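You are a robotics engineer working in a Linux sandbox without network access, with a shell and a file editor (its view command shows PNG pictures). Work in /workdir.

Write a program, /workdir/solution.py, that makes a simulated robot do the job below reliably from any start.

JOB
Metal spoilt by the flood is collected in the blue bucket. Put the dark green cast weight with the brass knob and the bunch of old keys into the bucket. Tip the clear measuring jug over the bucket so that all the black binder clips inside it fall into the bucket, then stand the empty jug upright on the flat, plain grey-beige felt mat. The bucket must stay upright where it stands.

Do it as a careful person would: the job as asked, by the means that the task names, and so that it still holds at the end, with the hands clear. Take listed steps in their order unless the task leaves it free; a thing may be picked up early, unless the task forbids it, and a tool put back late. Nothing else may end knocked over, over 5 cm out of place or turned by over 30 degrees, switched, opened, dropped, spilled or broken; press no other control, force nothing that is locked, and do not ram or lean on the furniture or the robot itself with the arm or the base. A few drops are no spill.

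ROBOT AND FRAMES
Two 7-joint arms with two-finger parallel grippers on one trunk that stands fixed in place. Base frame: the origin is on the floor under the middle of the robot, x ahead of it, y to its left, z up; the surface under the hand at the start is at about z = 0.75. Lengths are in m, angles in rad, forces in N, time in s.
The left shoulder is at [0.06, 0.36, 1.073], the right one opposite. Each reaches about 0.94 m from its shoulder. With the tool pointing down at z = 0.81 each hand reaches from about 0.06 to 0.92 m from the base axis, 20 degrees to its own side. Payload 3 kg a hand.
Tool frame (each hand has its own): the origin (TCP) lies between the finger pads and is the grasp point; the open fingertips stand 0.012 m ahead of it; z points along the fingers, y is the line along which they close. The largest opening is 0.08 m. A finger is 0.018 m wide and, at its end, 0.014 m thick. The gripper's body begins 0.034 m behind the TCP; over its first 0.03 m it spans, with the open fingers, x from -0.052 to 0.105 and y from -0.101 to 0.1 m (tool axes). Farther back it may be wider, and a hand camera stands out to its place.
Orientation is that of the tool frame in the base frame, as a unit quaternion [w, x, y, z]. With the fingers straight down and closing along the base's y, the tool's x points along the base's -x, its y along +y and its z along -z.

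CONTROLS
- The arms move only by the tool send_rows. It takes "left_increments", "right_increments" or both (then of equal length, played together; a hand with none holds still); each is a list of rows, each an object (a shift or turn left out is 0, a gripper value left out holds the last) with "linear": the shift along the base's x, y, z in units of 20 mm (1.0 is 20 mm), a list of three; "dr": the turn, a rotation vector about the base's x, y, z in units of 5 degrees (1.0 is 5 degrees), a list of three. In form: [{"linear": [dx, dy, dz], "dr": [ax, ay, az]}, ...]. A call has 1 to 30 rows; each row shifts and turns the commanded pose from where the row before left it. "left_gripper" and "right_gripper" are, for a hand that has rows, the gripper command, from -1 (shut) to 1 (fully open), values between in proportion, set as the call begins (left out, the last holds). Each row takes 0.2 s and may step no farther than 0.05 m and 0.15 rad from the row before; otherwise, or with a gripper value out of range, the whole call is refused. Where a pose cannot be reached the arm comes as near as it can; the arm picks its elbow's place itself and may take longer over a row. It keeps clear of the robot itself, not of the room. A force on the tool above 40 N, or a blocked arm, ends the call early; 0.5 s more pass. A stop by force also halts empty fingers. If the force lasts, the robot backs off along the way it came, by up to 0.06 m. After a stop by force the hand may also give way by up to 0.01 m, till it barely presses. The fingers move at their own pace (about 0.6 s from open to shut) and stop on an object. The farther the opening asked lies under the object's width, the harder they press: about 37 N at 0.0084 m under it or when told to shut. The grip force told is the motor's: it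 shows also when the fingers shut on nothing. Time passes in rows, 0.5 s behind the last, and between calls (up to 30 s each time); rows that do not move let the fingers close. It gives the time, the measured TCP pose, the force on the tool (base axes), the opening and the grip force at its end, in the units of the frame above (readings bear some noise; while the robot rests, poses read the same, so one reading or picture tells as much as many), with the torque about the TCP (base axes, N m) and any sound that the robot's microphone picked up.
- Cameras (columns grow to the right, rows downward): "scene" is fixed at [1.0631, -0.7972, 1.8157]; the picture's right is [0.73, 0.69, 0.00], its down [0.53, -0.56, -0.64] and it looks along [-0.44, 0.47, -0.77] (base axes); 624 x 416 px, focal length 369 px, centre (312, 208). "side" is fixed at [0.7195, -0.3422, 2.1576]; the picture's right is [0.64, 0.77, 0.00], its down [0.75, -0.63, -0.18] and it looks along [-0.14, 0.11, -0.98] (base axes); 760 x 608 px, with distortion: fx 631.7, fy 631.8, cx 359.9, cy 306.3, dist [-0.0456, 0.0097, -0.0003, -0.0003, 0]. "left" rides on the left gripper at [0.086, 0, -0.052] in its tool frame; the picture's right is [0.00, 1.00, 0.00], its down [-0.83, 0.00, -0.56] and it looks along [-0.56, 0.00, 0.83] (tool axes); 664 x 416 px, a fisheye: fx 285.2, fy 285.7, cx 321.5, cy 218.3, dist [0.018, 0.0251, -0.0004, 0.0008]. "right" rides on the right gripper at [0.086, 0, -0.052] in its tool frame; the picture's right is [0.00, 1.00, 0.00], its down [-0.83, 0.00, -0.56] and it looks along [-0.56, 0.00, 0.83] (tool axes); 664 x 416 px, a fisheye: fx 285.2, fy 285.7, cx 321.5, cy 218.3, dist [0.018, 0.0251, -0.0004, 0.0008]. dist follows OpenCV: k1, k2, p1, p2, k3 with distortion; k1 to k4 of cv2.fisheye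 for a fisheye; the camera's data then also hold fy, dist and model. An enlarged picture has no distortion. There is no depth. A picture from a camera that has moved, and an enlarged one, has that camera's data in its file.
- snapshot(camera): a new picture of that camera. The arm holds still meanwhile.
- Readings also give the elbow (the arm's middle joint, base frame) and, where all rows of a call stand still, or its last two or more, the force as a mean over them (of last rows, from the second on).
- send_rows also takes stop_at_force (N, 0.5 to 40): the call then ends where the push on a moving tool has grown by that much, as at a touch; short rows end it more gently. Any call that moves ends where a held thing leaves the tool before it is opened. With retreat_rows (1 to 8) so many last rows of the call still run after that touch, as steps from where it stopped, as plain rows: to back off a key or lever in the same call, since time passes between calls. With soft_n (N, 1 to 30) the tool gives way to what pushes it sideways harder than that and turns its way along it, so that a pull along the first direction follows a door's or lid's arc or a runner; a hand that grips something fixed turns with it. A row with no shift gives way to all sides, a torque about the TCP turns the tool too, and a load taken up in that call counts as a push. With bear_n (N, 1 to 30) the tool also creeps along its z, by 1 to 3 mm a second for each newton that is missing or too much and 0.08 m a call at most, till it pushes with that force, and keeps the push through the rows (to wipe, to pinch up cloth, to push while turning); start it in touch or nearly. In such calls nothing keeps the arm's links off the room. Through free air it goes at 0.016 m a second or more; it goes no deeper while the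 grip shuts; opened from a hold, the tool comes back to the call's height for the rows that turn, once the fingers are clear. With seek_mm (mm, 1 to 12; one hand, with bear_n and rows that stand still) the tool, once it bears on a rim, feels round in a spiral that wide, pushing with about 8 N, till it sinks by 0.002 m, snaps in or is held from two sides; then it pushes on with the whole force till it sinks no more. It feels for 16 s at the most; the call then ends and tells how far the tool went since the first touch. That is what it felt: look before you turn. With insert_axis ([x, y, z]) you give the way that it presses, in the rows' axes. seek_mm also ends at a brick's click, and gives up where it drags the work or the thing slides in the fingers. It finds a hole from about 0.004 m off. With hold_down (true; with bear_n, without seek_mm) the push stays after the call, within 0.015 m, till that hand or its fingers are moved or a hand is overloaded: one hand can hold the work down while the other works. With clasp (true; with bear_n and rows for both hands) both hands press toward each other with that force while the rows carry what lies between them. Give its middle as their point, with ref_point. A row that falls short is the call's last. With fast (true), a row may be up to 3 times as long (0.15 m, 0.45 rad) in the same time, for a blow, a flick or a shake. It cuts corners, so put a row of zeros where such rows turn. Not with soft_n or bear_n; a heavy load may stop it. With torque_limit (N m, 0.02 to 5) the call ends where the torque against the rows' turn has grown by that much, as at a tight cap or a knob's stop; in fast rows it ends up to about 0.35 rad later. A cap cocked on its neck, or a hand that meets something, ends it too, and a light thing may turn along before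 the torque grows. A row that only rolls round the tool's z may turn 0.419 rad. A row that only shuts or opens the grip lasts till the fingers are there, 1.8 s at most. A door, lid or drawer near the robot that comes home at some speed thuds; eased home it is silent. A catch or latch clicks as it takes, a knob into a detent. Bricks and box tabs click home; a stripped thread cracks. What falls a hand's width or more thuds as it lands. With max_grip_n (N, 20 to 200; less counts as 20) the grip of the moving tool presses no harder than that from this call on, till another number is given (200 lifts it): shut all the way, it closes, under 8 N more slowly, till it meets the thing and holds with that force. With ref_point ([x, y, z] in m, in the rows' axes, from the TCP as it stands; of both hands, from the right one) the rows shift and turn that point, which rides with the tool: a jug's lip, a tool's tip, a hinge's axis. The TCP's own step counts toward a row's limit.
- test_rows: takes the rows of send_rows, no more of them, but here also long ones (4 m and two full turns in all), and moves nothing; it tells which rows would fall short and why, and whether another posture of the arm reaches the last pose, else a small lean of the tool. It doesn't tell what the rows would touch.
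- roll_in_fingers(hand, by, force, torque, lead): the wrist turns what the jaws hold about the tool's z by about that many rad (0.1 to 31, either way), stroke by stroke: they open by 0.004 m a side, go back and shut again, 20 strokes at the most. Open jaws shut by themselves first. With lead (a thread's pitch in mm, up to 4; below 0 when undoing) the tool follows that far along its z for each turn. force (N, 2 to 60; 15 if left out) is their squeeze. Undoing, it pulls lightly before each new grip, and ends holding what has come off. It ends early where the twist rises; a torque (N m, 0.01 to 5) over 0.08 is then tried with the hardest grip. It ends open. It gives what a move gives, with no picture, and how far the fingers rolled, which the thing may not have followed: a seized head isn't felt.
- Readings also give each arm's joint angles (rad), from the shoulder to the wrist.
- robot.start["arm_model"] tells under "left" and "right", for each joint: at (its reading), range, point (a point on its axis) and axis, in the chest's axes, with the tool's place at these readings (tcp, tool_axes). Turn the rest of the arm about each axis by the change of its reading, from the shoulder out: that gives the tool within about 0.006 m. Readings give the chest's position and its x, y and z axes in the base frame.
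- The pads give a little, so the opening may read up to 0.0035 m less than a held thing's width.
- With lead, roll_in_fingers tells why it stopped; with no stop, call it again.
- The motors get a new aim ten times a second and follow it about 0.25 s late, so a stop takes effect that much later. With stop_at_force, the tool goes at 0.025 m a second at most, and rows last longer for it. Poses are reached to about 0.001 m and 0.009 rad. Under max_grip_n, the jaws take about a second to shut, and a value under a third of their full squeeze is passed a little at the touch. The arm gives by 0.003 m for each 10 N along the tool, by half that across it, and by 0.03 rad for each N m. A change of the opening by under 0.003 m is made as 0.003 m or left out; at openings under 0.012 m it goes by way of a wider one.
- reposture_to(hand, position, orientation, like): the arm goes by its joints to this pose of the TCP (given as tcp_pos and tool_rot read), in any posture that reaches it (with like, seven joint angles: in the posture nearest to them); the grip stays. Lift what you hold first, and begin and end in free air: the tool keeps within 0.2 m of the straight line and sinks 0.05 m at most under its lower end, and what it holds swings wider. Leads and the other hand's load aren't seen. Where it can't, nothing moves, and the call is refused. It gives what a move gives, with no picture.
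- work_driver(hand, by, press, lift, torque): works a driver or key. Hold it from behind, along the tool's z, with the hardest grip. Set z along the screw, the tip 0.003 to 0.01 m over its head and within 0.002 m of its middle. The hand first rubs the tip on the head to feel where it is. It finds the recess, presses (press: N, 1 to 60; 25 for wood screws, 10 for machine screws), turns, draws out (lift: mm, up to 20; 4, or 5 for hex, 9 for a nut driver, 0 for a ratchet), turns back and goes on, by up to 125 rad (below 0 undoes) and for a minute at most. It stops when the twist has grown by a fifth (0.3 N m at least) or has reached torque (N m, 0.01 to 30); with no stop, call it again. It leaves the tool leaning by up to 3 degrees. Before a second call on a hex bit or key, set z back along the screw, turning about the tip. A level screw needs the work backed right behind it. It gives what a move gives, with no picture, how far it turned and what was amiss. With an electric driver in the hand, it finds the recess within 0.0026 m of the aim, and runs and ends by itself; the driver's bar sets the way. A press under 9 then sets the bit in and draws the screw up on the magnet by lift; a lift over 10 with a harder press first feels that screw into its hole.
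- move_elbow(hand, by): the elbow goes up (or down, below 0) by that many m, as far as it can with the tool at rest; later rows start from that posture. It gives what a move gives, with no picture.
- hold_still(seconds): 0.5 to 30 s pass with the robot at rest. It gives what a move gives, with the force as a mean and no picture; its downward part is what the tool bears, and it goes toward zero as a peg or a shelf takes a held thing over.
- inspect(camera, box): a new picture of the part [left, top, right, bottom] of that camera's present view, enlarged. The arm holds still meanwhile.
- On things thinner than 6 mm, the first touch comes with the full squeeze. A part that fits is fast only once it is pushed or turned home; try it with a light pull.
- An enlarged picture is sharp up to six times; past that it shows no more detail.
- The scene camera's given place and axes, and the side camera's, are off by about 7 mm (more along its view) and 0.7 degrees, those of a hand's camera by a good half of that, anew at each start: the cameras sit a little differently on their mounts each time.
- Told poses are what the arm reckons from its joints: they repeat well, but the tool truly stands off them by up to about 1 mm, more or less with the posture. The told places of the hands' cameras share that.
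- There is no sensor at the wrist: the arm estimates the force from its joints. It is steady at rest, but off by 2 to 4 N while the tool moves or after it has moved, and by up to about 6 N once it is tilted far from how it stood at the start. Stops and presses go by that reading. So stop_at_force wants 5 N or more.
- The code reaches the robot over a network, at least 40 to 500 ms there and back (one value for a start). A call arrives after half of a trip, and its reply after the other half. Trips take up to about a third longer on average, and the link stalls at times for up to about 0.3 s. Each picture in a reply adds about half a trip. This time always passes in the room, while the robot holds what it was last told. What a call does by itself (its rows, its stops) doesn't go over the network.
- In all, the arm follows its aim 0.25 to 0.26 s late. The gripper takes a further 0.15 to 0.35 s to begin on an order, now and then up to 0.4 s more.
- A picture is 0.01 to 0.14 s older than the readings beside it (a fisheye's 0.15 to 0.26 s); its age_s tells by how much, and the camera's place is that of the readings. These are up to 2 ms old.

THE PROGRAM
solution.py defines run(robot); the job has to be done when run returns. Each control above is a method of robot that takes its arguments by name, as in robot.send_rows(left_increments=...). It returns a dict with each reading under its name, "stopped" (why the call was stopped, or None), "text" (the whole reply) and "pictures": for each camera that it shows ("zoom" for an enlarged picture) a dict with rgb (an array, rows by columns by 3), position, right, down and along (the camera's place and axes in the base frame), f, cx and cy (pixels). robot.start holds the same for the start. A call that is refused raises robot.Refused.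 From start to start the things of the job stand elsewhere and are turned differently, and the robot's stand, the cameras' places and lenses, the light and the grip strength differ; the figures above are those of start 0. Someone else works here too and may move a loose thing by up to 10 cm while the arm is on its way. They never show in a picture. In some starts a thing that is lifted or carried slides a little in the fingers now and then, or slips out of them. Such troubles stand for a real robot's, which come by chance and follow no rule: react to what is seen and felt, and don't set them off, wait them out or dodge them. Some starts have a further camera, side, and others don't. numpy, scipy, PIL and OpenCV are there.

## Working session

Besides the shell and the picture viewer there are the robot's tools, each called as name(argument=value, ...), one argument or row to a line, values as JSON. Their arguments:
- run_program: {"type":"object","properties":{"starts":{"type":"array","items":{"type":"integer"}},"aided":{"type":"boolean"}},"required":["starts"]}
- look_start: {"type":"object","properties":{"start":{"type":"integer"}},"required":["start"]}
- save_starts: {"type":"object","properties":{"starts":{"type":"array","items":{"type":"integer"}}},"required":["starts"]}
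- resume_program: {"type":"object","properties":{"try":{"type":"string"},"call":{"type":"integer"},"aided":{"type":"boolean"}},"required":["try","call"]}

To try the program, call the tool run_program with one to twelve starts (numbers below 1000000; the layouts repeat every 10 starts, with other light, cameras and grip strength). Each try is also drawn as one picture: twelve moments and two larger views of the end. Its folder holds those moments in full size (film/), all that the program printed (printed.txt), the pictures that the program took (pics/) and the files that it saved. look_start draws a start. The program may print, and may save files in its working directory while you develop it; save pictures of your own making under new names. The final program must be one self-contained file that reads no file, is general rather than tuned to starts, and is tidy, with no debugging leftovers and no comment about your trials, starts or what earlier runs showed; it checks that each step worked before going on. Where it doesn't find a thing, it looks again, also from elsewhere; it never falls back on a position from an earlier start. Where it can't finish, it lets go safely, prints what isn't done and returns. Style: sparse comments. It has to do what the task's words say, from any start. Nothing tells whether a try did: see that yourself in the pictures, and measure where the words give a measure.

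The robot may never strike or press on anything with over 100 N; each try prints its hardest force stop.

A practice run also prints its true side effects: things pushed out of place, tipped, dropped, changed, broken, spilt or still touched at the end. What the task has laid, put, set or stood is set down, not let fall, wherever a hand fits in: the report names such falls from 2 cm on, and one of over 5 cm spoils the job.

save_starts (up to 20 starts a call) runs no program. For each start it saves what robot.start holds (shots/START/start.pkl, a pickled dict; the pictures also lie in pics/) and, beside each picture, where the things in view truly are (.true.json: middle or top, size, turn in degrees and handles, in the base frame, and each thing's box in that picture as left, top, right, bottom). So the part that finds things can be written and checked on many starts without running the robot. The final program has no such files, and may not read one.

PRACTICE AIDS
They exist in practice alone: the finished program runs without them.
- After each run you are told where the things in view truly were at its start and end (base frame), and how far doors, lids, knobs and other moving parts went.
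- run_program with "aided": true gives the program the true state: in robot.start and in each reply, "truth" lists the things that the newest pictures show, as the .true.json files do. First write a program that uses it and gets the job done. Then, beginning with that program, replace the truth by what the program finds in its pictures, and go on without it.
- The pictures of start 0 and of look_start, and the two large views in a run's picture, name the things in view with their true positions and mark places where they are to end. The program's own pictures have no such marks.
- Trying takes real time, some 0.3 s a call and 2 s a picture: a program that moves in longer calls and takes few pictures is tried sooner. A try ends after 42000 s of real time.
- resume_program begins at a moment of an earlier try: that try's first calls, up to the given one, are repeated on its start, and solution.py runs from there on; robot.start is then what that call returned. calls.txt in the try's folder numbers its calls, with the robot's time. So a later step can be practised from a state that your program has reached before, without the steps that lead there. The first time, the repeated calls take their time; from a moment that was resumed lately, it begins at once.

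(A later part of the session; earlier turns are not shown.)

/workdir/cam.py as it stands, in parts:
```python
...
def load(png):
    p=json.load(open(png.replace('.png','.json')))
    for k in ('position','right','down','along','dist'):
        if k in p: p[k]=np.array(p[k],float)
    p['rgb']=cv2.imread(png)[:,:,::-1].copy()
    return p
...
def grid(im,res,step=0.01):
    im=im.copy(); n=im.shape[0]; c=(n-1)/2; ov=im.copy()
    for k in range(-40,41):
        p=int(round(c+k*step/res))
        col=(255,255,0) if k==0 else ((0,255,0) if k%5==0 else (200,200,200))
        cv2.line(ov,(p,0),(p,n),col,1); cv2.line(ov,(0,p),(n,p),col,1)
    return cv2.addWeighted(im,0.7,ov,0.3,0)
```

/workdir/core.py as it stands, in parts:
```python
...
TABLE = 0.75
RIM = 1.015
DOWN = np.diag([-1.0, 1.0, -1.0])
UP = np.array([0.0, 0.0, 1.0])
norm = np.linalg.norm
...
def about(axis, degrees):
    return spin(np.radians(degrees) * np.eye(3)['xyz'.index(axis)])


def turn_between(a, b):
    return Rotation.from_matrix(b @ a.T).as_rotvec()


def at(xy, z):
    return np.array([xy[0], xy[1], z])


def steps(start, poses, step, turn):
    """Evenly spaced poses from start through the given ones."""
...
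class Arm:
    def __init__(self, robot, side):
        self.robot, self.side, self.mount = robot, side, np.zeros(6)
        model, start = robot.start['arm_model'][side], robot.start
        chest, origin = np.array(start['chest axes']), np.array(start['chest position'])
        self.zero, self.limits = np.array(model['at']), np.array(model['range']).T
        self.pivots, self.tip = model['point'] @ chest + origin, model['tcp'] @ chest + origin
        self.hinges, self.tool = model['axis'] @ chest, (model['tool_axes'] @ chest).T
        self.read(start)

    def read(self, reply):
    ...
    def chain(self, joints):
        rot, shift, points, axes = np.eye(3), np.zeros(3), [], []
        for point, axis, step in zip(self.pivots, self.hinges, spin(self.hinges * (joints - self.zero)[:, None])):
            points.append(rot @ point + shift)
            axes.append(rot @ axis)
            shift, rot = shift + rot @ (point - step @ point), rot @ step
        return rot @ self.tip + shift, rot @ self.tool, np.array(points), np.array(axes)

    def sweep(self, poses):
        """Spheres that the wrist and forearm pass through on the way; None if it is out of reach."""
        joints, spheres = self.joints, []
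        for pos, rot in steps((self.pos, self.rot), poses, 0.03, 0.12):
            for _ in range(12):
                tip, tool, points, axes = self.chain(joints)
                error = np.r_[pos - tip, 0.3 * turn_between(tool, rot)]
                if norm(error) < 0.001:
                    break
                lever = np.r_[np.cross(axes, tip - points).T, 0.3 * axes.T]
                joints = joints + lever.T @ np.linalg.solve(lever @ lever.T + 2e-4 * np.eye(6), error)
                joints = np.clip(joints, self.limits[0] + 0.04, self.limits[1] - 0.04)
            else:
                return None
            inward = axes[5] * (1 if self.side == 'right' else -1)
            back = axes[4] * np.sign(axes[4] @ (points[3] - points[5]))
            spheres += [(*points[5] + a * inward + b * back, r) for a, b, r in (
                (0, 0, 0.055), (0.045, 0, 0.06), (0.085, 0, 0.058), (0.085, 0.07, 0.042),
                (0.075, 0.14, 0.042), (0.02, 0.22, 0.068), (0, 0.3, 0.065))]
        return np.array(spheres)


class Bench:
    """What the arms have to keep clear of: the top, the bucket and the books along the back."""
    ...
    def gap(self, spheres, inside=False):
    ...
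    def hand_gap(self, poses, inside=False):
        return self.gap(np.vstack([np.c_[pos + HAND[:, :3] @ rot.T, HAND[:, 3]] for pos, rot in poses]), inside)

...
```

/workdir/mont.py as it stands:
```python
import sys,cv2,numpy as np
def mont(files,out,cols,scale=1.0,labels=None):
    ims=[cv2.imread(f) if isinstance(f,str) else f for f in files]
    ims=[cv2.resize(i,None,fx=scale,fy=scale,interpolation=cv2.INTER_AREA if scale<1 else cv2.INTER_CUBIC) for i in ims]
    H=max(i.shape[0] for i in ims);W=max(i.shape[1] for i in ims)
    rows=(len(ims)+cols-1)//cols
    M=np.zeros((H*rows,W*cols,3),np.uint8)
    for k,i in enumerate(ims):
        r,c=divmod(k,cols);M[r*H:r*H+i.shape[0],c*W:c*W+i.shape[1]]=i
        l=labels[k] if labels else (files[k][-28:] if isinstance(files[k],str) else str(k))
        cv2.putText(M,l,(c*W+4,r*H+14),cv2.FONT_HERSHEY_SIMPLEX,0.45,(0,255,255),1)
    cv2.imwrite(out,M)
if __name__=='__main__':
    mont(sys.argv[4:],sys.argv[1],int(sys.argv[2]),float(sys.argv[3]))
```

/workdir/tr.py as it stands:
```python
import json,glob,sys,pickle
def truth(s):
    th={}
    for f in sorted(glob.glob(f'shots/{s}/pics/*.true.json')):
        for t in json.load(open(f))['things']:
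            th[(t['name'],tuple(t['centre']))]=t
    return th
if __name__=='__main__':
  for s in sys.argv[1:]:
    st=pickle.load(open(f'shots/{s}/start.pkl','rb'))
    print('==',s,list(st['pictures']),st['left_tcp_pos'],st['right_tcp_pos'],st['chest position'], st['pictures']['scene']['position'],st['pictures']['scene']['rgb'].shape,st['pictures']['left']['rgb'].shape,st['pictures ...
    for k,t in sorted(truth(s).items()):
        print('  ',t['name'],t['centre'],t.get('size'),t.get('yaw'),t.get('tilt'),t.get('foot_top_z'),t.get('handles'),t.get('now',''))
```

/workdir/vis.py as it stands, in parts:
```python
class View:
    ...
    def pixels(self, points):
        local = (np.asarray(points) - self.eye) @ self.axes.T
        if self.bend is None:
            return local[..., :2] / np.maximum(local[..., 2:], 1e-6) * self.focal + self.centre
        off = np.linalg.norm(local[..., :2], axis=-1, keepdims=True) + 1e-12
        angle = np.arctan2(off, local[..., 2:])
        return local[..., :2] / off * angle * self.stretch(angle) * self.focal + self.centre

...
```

View /workdir/v/a.png

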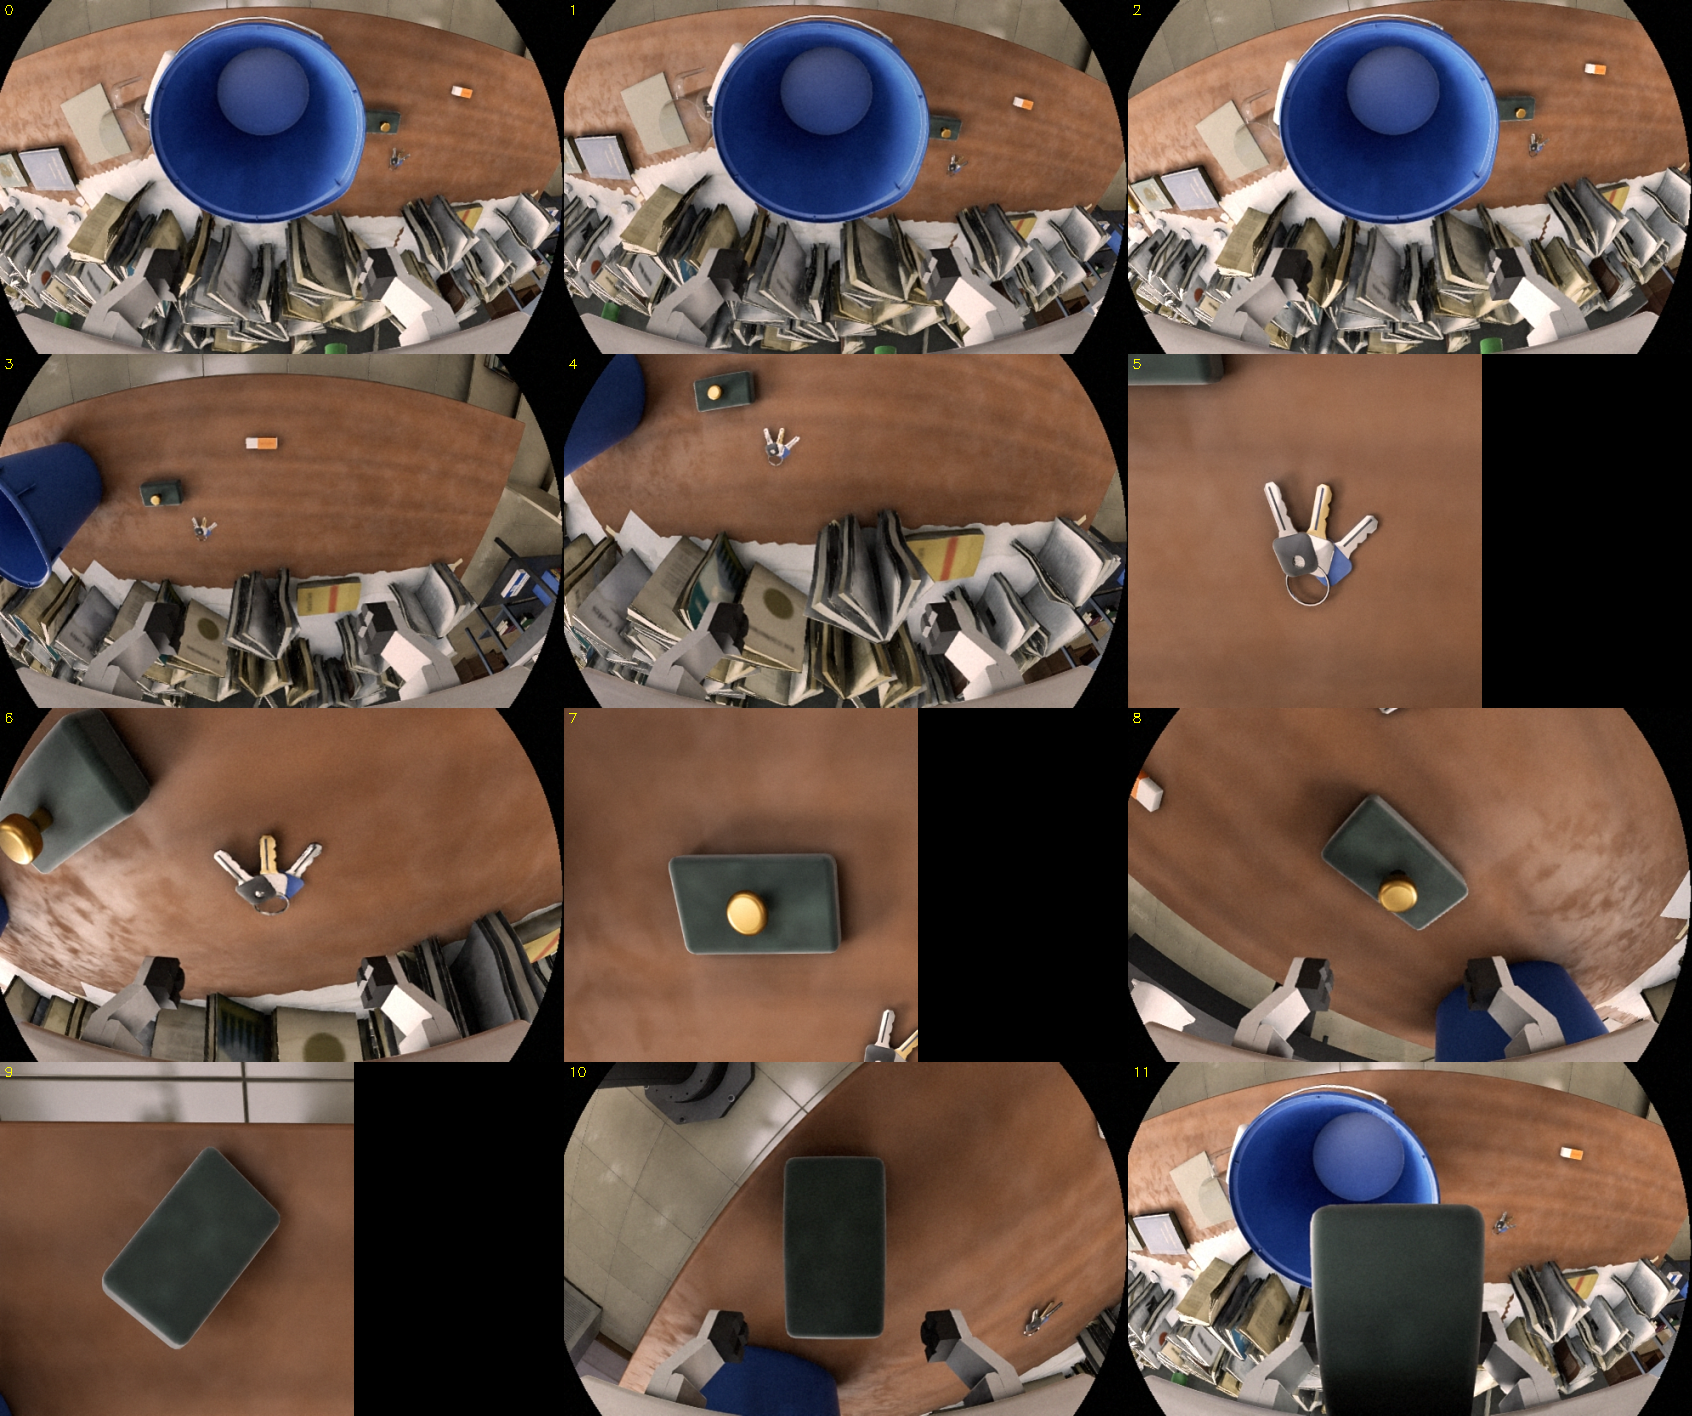

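```bash
cd /workdir; cat > dev.py <<'E'
import pickle,glob,time,types
import numpy as np
np.set_printoptions(precision=3,suppress=True,linewidth=170)
exec(open('core.py').read()+open('vis.py').read())
from mont import mont
def start(s): return pickle.load(open(f'shots/{s%20 if s%20<20 else s%10}/start.pkl','rb'))
def log(run): return pickle.load(open(f'runs/{run}/log.pkl','rb'))
def T(l,name):
    x=[t for t in l['truth'] if t['name']==name]; return x[0] if x else None
def fake(s): return types.SimpleNamespace(start=start(s))
def bgr(im): return np.clip(im,0,255).astype(np.uint8)[:,:,::-1].copy() if im.ndim==3 else cv2.cvtColor(np.clip(im,0,255).astype(np.uint8),cv2.COLOR_GRAY2BGR)
E
cat > t.py <<'E'
from dev import *
from tr import truth
for s in (20,4,5,7):
    L=log(f'014_start{s}'); B=T(L[0],'bucket')['centre']
    for l in L[:3]: print(s,B[:2],l['pos'],np.degrees(turn_between(DOWN,l['rot'])).round(),l['q'])
# far edge of the wood on the left side
for s in range(10):
    v=View(start(s)['pictures']['left']); g=np.stack(np.meshgrid(np.arange(.2,1.2,.004),np.arange(.2,.9,.004),indexing='ij'),-1)
    uv=v.pixels(np.dstack([g,np.full(g.shape[:2],.75)])).astype(np.float32); im=cv2.remap(cv2.GaussianBlur(v.rgb,(0,0),1),uv[...,0],uv[...,1],1).astype(float)+4
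    w=cv2.morphologyEx((np.log(im[...,0]/im[...,1])>.27).astype(np.uint8),cv2.MORPH_OPEN,np.ones((5,5)))
    n,lab,st,_=cv2.connectedComponentsWithStats(w); w=lab==1+np.argmax(st[1:,4]); c=w.any(0)
    far=.2+.004*(len(w)-np.argmax(w[::-1],0))[c]; near=.2+.004*np.argmax(w,0)[c]
    K=[t for t in truth(s).values() if t['name']=='bunch of keys'][0]
    print(s,'far',np.percentile(far,[10,50,90]),'near',np.median(near).round(3),'ymax',(.2+.004*np.where(c)[0].max()).round(2),K['centre'],K['yaw'])
E
python3 t.py
```

```text
20 [0.608, 0.004] [0.588 0.004 1.22 ] [0. 0. 0.] [ 0.389  0.274  0.251  1.332 -0.07   1.545  0.634]
20 [0.608, 0.004] [ 0.598 -0.013  1.22 ] [ 0. -0. 60.] [ 0.494  0.346  0.148  1.223 -0.052  1.58   1.688]
20 [0.608, 0.004] [0.6   0.021 1.221] [  0.   0. -66.] [ 0.278  0.284  0.349  1.326 -0.096  1.548 -0.529]
4 [0.657, 0.15] [0.636 0.151 1.22 ] [ 0. -0. -0.] [ 0.201  0.176  0.166  1.463 -0.03   1.503  0.365]
4 [0.657, 0.15] [0.648 0.132 1.22 ] [ 0.  0. 60.] [ 0.284  0.244  0.101  1.368 -0.023  1.532  1.433]
4 [0.657, 0.15] [0.647 0.169 1.22 ] [  0.   0. -65.] [ 0.106  0.201  0.239  1.431 -0.047  1.518 -0.789]
5 [0.668, -0.078] [ 0.629 -0.059  1.234] [-0. -0. -0.] [ 0.607  0.834  0.105  0.368 -0.082  1.936  0.648]
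5 [0.668, -0.078] [ 0.63  -0.06   1.232] [-0. -0.  4.] [ 0.616  0.764  0.058  0.499 -0.042  1.874  0.709]
5 [0.668, -0.078] [ 0.633 -0.06   1.228] [-0. -0. -7.] [ 0.613  0.81   0.072  0.426 -0.054  1.901  0.525]
7 [0.632, 0.029] [0.612 0.03  1.22 ] [0. 0. 0.] [ 0.342  0.295  0.246  1.302 -0.072  1.55   0.579]
7 [0.632, 0.029] [0.623 0.011 1.22 ] [ 0. -0. 60.] [ 0.456  0.379  0.14   1.175 -0.054  1.593  1.628]
7 [0.632, 0.029] [0.622 0.046 1.221] [  0.   0. -65.] [ 0.232  0.311  0.349  1.29  -0.105  1.562 -0.565]
0 far [0.924 0.94  0.986] near 0.436 ymax 0.9 [0.722, 0.453, 0.753] -178.0
1 far [0.841 0.976 0.984] near 0.484 ymax 0.9 [0.787, 0.582, 0.753] -97.0
2 far [0.8   0.82  0.832] near 0.412 ymax 0.9 [0.732, 0.559, 0.753] 32.0
3 far [0.658 0.976 0.988] near 0.48 ymax 0.9 [0.792, 0.622, 0.753] 34.0
4 far [0.856 0.888 0.932] near 0.388 ymax 0.9 [0.767, 0.505, 0.753] -140.0
5 far [0.952 0.972 1.02 ] near 0.472 ymax 0.9 [0.829, 0.281, 0.753] 160.0
6 far [0.908 0.924 0.944] near 0.432 ymax 0.9 [0.695, 0.24, 0.753] -175.0
7 far [0.96  0.972 1.02 ] near 0.48 ymax 0.9 [0.822, 0.45, 0.753] -137.0
8 far [0.755 0.98  0.992] near 0.476 ymax 0.9 [0.789, 0.537, 0.753] 85.0
9 far [0.84 0.86 0.88] near 0.388 ymax 0.9 [0.698, 0.493, 0.753] 155.0
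```

```bash
cd /workdir
cat > t.py <<'E'
from dev import *
L=log('014_start4'); a=Arm(fake(4),'left'); l=L[5]; a.pos,a.rot,a.joints=l['pos'],l['rot'],l['q']; print(a.pos,a.joints)
b=Bench(np.array([.657,.15]),.9); p=np.array([.767,.505,.763])
for yaw in (40,-140):
  for lean in (0,-12,12,24,-24):
    rot=about('z',yaw)@about('y',lean)@DOWN; near=p-.07*rot[:,2]; path=[(at(near,1.1),rot),(near,rot),(p,rot)]
    s=a.sweep(path); print(yaw,lean,'%.3f'%b.hand_gap(path[-1:]),s is not None and '%.3f'%b.gap(s), a.sweep(path[1:]) is not None)
# colours
for s in range(20):
    out=[]
    for h in ('left','right'):
        im=np.log(cv2.GaussianBlur(start(s)['pictures'][h]['rgb'],(0,0),1.5)+4.); A=im[...,0]-im[...,1]; Bb=im[...,1]-im[...,2]
        w=(A>.25)&(im[...,1]>3.6); p=im.min(2)>np.percentile(im.min(2),96); bl=(Bb<-.35)&(A<-.2)
        out.append('wood %.2f %.2f G%3.0f | white %.2f %.2f G%3.0f | blue %.2f %.2f'%(np.median(A[w]),np.median(Bb[w]),np.exp(np.median(im[...,1][w])),np.median(A[p]),np.median(Bb[p]),np.exp(np.median(im[...,1][p])),np.median(A[bl]),np.median(Bb[bl])))
    print(s,'   '.join(out))
E
python3 t.py
```

```text
[0.794 0.583 1.105] [-0.284  0.984 -0.033  0.454  0.021  1.698 -0.302]
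40 0 0.045 False False
40 -12 0.035 False False
40 12 0.034 False False
40 24 0.006 False False
40 -24 0.017 False False
-140 0 0.042 False False
-140 -12 0.034 False False
-140 12 0.047 False False
-140 24 0.039 False False
-140 -24 0.006 False False
0 wood 0.36 0.36 G 73 | white 0.01 0.03 G189 | blue -0.56 -0.88   wood 0.30 0.29 G 79 | white -0.03 0.01 G216 | blue -0.66 -0.77
1 wood 0.30 0.27 G 94 | white -0.02 -0.01 G233 | blue -0.65 -0.80   wood 0.26 0.26 G 77 | white -0.07 -0.03 G201 | blue -0.71 -0.80
2 wood 0.31 0.31 G 80 | white -0.04 -0.01 G201 | blue -0.51 -0.82   wood 0.31 0.29 G 89 | white -0.00 0.01 G195 | blue -0.67 -0.78
3 wood 0.35 0.34 G 85 | white 0.01 0.02 G209 | blue -0.63 -0.83   wood 0.30 0.30 G 90 | white -0.02 0.00 G227 | blue -0.54 -0.64
4 wood 0.35 0.39 G 77 | white -0.01 0.04 G206 | blue -0.54 -0.79   wood 0.29 0.33 G 89 | white -0.03 0.03 G212 | blue -0.54 -0.59
5 wood 0.39 0.33 G 87 | white 0.08 0.03 G189 | blue -0.63 -0.86   wood 0.28 0.29 G 95 | white -0.02 0.00 G225 | blue -0.64 -0.76
6 wood 0.39 0.36 G 86 | white 0.02 0.04 G199 | blue -0.53 -0.74   wood 0.34 0.32 G105 | white 0.00 0.04 G235 | blue -0.58 -0.72
7 wood 0.32 0.37 G 73 | white -0.03 0.02 G184 | blue -0.56 -0.83   wood 0.28 0.34 G 71 | white -0.05 0.01 G190 | blue -0.62 -0.69
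8 wood 0.40 0.34 G 83 | white 0.05 0.04 G198 | blue -0.54 -0.76   wood 0.33 0.30 G 83 | white 0.00 0.02 G202 | blue -0.61 -0.73
9 wood 0.29 0.27 G106 | white -0.02 -0.01 G228 | blue -0.61 -0.76   wood 0.30 0.24 G110 | white 0.03 0.00 G218 | blue -0.56 -0.74
10 wood 0.32 0.36 G 92 | white 0.00 0.06 G230 | blue -0.63 -0.73   wood 0.28 0.24 G 87 | white -0.03 -0.02 G209 | blue -0.71 -0.81
11 wood 0.29 0.30 G 99 | white -0.03 0.00 G226 | blue -0.63 -0.75   wood 0.28 0.27 G121 | white -0.01 0.00 G255 | blue -0.59 -0.72
12 wood 0.31 0.35 G 76 | white -0.03 0.03 G185 | blue -0.55 -0.74   wood 0.30 0.33 G 85 | white -0.01 0.04 G197 | blue -0.69 -0.74
13 wood 0.30 0.25 G101 | white -0.01 -0.01 G224 | blue -0.61 -0.80   wood 0.27 0.20 G105 | white -0.02 -0.03 G231 | blue -0.64 -0.81
14 wood 0.30 0.34 G 98 | white -0.04 0.02 G233 | blue -0.61 -0.70   wood 0.29 0.30 G107 | white -0.02 0.00 G239 | blue -0.58 -0.68
15 wood 0.28 0.27 G102 | white -0.02 0.00 G227 | blue -0.66 -0.79   wood 0.27 0.25 G105 | white -0.02 -0.00 G238 | blue -0.66 -0.79
16 wood 0.36 0.39 G 81 | white 0.01 0.05 G184 | blue -0.61 -0.74   wood 0.32 0.32 G 88 | white -0.01 0.02 G200 | blue -0.56 -0.66
17 wood 0.28 0.25 G103 | white -0.04 -0.02 G225 | blue -0.65 -0.80   wood 0.27 0.23 G110 | white -0.03 -0.02 G238 | blue -0.62 -0.77
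18 wood 0.28 0.21 G 73 | white -0.06 -0.05 G201 | blue -0.63 -0.92   wood 0.27 0.22 G 81 | white -0.03 -0.01 G207 | blue -0.68 -0.83
19 wood 0.27 0.27 G 75 | white -0.06 -0.03 G200 | blue -0.72 -0.88   wood 0.27 0.25 G 73 | white -0.05 -0.02 G196 | blue -0.77 -0.86
```

```bash
cd /workdir; python3 - <<'E'
s=open('core.py').read()
s=s.replace("""        joints, spheres = self.joints, []
        for pos, rot in steps((self.pos, self.rot), poses, 0.03, 0.12):
            for _ in range(12):
                tip, tool, points, axes = self.chain(joints)
                error = np.r_[pos - tip, 0.3 * turn_between(tool, rot)]
                if norm(error) < 0.001:
""","""        joints, spheres = self.joints, []
        low, high = self.limits[0] + 0.04, self.limits[1] - 0.04
        low[3] = BENT_ELBOW
        for pos, rot in steps((self.pos, self.rot), poses, 0.03, 0.12):
            for _ in range(15):
                tip, tool, points, axes = self.chain(joints)
                error = np.r_[pos - tip, 0.3 * turn_between(tool, rot)]
                if norm(error) < (0.002 if spheres else 0.015):
""").replace("np.clip(joints, self.limits[0] + 0.04, self.limits[1] - 0.04)","np.clip(joints, low, high)").replace("RIM = 1.015\n","RIM = 1.015\nBENT_ELBOW = 0.72\n")
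open('core.py','w').write(s)
E
cat > vis.py <<'E'


class View:
    """A hand camera's picture with its place and lens."""

    def __init__(self, picture, tool):
        self.rgb, self.tool, self.eye = np.asarray(picture['rgb']), tool, np.array(picture['position'])
        self.focal = np.array([picture['f'], picture.get('fy', picture['f'])])
        self.centre = np.array([picture['cx'], picture['cy']])
        self.bend = picture['dist'] if picture.get('model') == 'fisheye' else None
        left, _, right = np.linalg.svd([picture['right'], picture['down'], picture['along']])
        self.axes = left @ right

    def pixels(self, points):
        local = (points - self.eye) @ self.axes.T
        off = norm(local[..., :2], axis=-1, keepdims=True) + 1e-12
        angle = np.minimum(np.arctan2(off, local[..., 2:]), 1.5)
        spread = np.tan(angle) if self.bend is None else angle * np.polyval([*self.bend[::-1], 1], angle ** 2)
        return local[..., :2] / off * spread * self.focal + self.centre

    def shows(self, points):
        """Which points lie inside the picture and are not behind the fingers."""
        pixels, rays = self.pixels(points), points - self.eye
        inside = ((pixels > 2) & (pixels < np.array(self.rgb.shape[1::-1]) - 3)).all(axis=-1)
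        return inside & (rays @ self.axes[2] > 0.45 * norm(rays, axis=-1)) & (rays @ self.tool @ [1, 0, 1.1] > 0)


class Plan:
    """A picture redrawn as seen from straight above on a level plane: rows along x, columns along y."""

    def __init__(self, view, centre, half, res):
        self.res, self.z = res, centre[2]
        self.xy = lattice(half, res) + centre[:2]
        points = np.dstack([self.xy, np.full(self.xy.shape[:2], self.z)])
        pixels = view.pixels(points).astype(np.float32)
        blur = max(0.7, 0.5 * res * view.focal[0] / norm(centre - view.eye))
        smooth = cv2.GaussianBlur(view.rgb.astype(np.float32), (0, 0), blur)
        self.seen = view.shows(points)
        self.log = np.log(cv2.remap(smooth, pixels[..., 0], pixels[..., 1], cv2.INTER_LINEAR) + 6)
        red, yellow = self.log[..., 0] - self.log[..., 1], self.log[..., 1] - self.log[..., 2]
        self.blue = ramp(-red - yellow, 0.3, 0.7)
        sample = self.seen & (red > 0.14)
        wood = [np.median(c[sample]) if sample.sum() > 50 else usual
                for c, usual in ((red, 0.3), (yellow, 0.3), (self.log[..., 1], 4.5))]
        self.red, self.yellow, self.light = red - wood[0], yellow - wood[1], self.log[..., 1] - wood[2]
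        self.other = ramp(-self.red, 0.08, 0.24)

    def peak(self, score):
        """The best score, and its place to a part of a cell."""
        i, j = np.unravel_index(np.argmax(score[1:-1, 1:-1]), np.subtract(score.shape, 2))
        shift = [(c - a) / max(4 * b - 2 * a - 2 * c, 1e-9) for a, b, c in (score[i:i + 3, j + 1], score[i + 1, j:j + 3])]
        return score[i + 1, j + 1], at(self.xy[i + 1, j + 1] + np.clip(shift, -0.5, 0.5) * self.res, self.z)

    def match(self, feature, pattern, half, yaws=(0,), where=True):
        """Best (score, point, yaw) of a pattern(u, v), a zero-mean kernel, over places and turns."""
        found = []
        for yaw in yaws:
            u, v = np.moveaxis(lattice(half, self.res) @ about('z', yaw)[:2, :2], -1, 0)
            layers = zip(np.moveaxis(np.atleast_3d(feature), -1, 0), np.moveaxis(np.atleast_3d(pattern(u, v)), -1, 0))
            score = sum(cv2.filter2D(layer.astype(np.float32), -1, kernel.astype(np.float32)) for layer, kernel in layers)
            found.append((*self.peak(score * where * self.seen), yaw))
        return max(found, key=lambda f: f[0])


def lattice(half, res):
    line = np.arange(-round(half / res), round(half / res) + 1) * res
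    return np.dstack(np.meshgrid(line, line, indexing='ij'))


def ramp(value, low, high):
    return np.clip((value - low) / (high - low), 0, 1)
E
cat > t.py <<'E'
from dev import *
ims=[]
for s,idx in ((20,(3,5,9,20,24)),(4,(5,11,19,23)),(7,(5,9,16)),(5,(5,11,15))):
    L=log(f'014_start{s}')
    for i in idx:
        l=L[i]; name='bunch of keys' if 'bunch' in l['tag'] else 'bench weight'
        if l['tag']=='survey' or 'plain' in l['tag']: continue
        c=np.array(T(l,name)['centre']); P=Plan(View(l['pic'],l['rot']),c,.07,.0006)
        ims.append(np.hstack([bgr(np.exp(P.log)-6),bgr(P.other*255),bgr(128+P.light*110),bgr(128+P.yellow*150)]))
mont(ims,'v/a.png',2,.9)
E
python3 t.py
```

```text
(no output)
```

View /workdir/v/a.png

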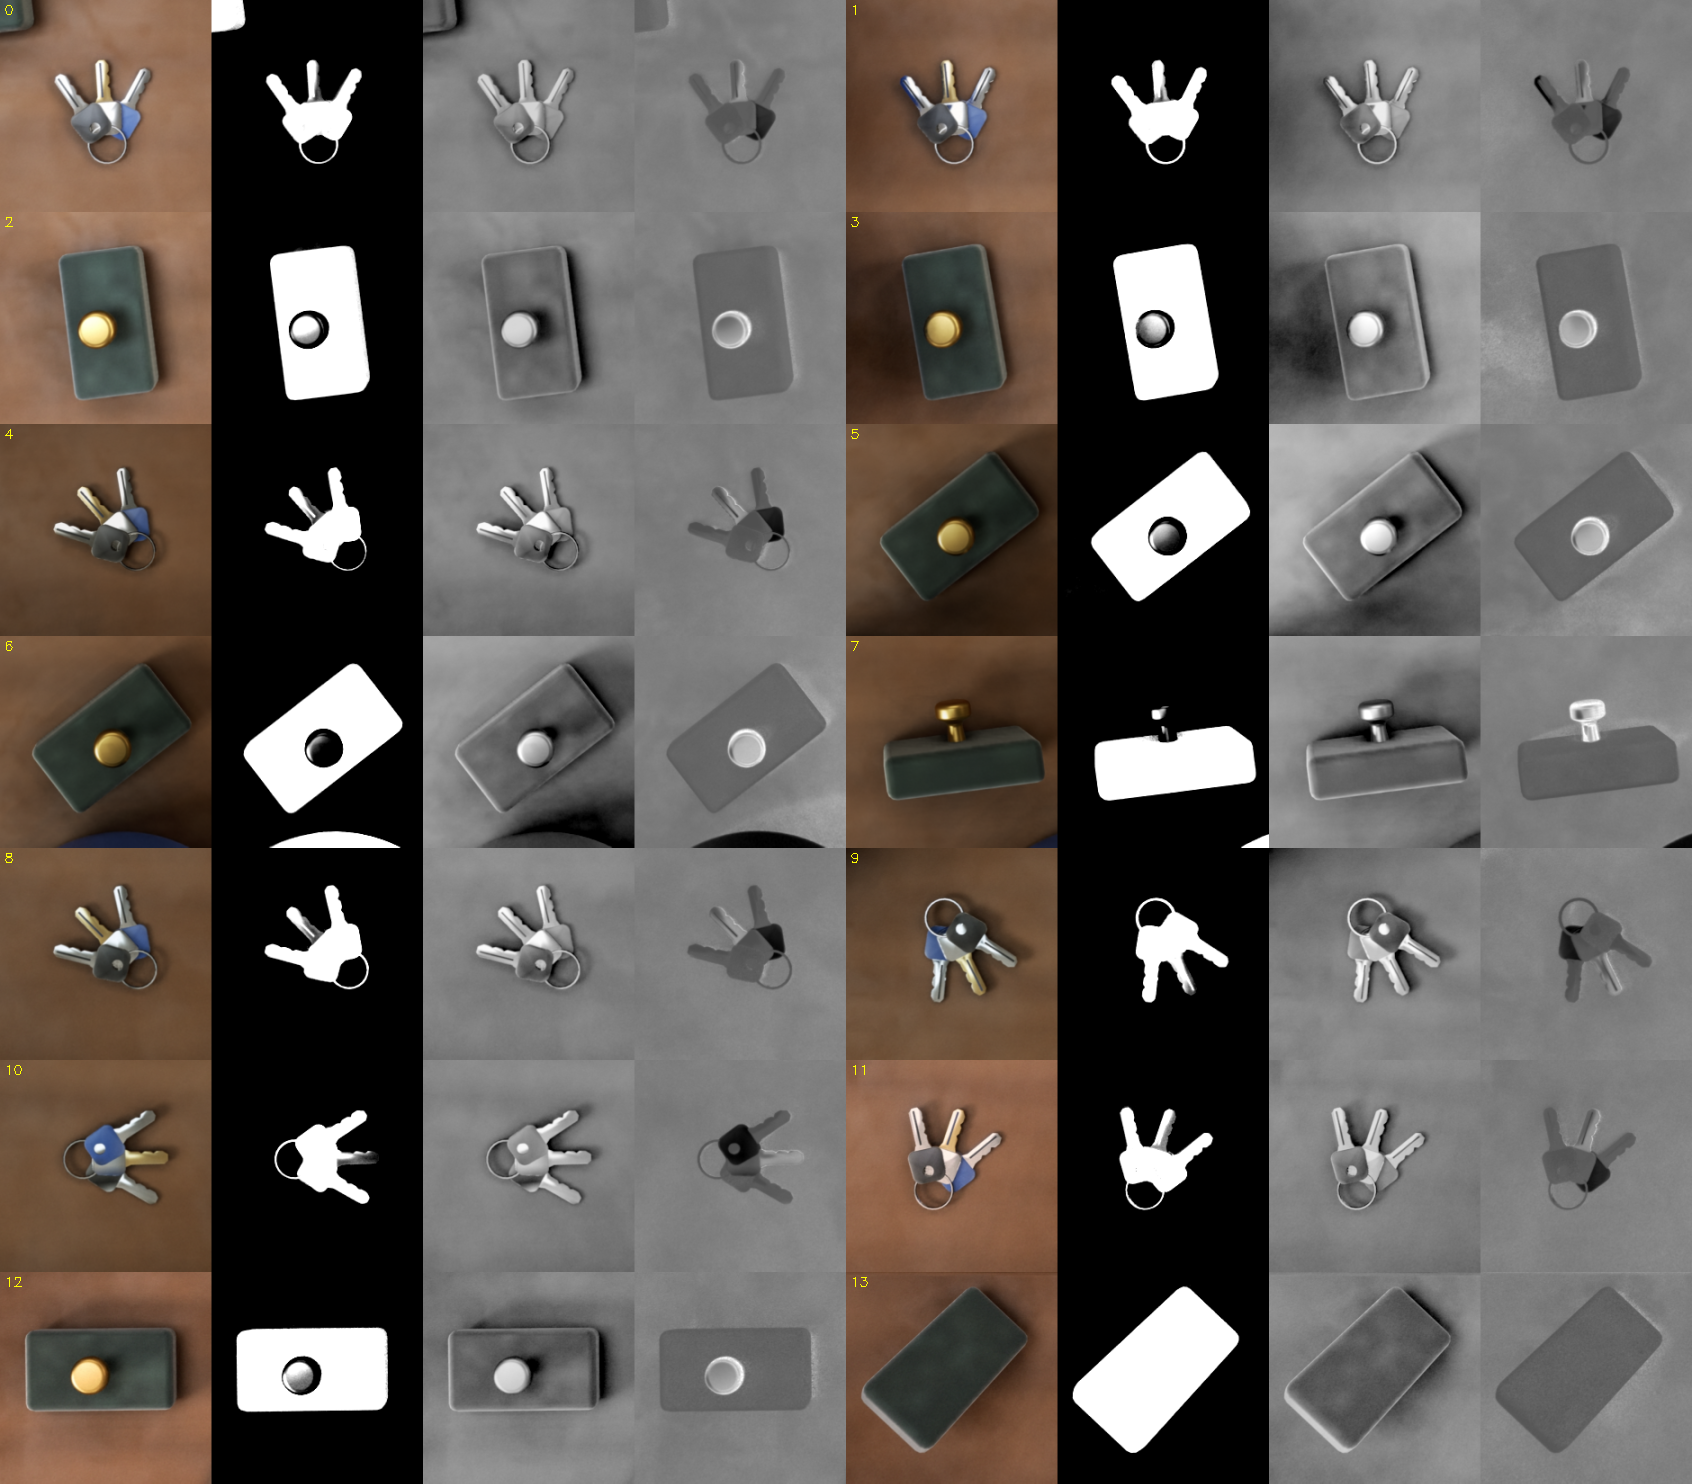

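```bash
cd /workdir; cat > t.py <<'E'
from dev import *
from cam import grid
def rotated(P,im,yaw):
    n=im.shape[0]; return cv2.warpAffine(im.astype(np.float32),cv2.getRotationMatrix2D(((n-1)/2,(n-1)/2),-yaw,1),(n,n))
ims=[]
for s,i in ((20,5),(7,16)):
    l=log(f'014_start{s}')[i]; t=T(l,'bunch of keys'); P=Plan(View(l['pic'],l['rot']),np.array(t['centre']),.05,.0002)
    ims.append(grid(bgr(rotated(P,np.exp(P.log),t['yaw'])),.0002))
for s,i in ((11,3),(10,0)):
    l=log(f'013_start{s}')[i]; t=T(l,'measuring jug'); P=Plan(View(l['pic'],l['rot']),at(np.array(t['centre'])+[.015,0,0],.894),.125,.0005)
    ims.append(grid(bgr(np.exp(P.log)*1.3),.0005,.02))
for s,i in ((20,0),(4,1)):
    l=log(f'014_start{s}')[i]; t=T(l,'bucket'); P=Plan(View(l['pic'],l['rot']),at(np.array(t['centre']),1.012),.175,.0007)
    im=bgr(np.exp(P.log)*1.3); cv2.circle(im,(250,250),int(.137/.0007),(0,255,255),1); ims.append(im)
mont(ims,'v/a.png',3,1)
E
python3 t.py
```

```text
(no output)
```

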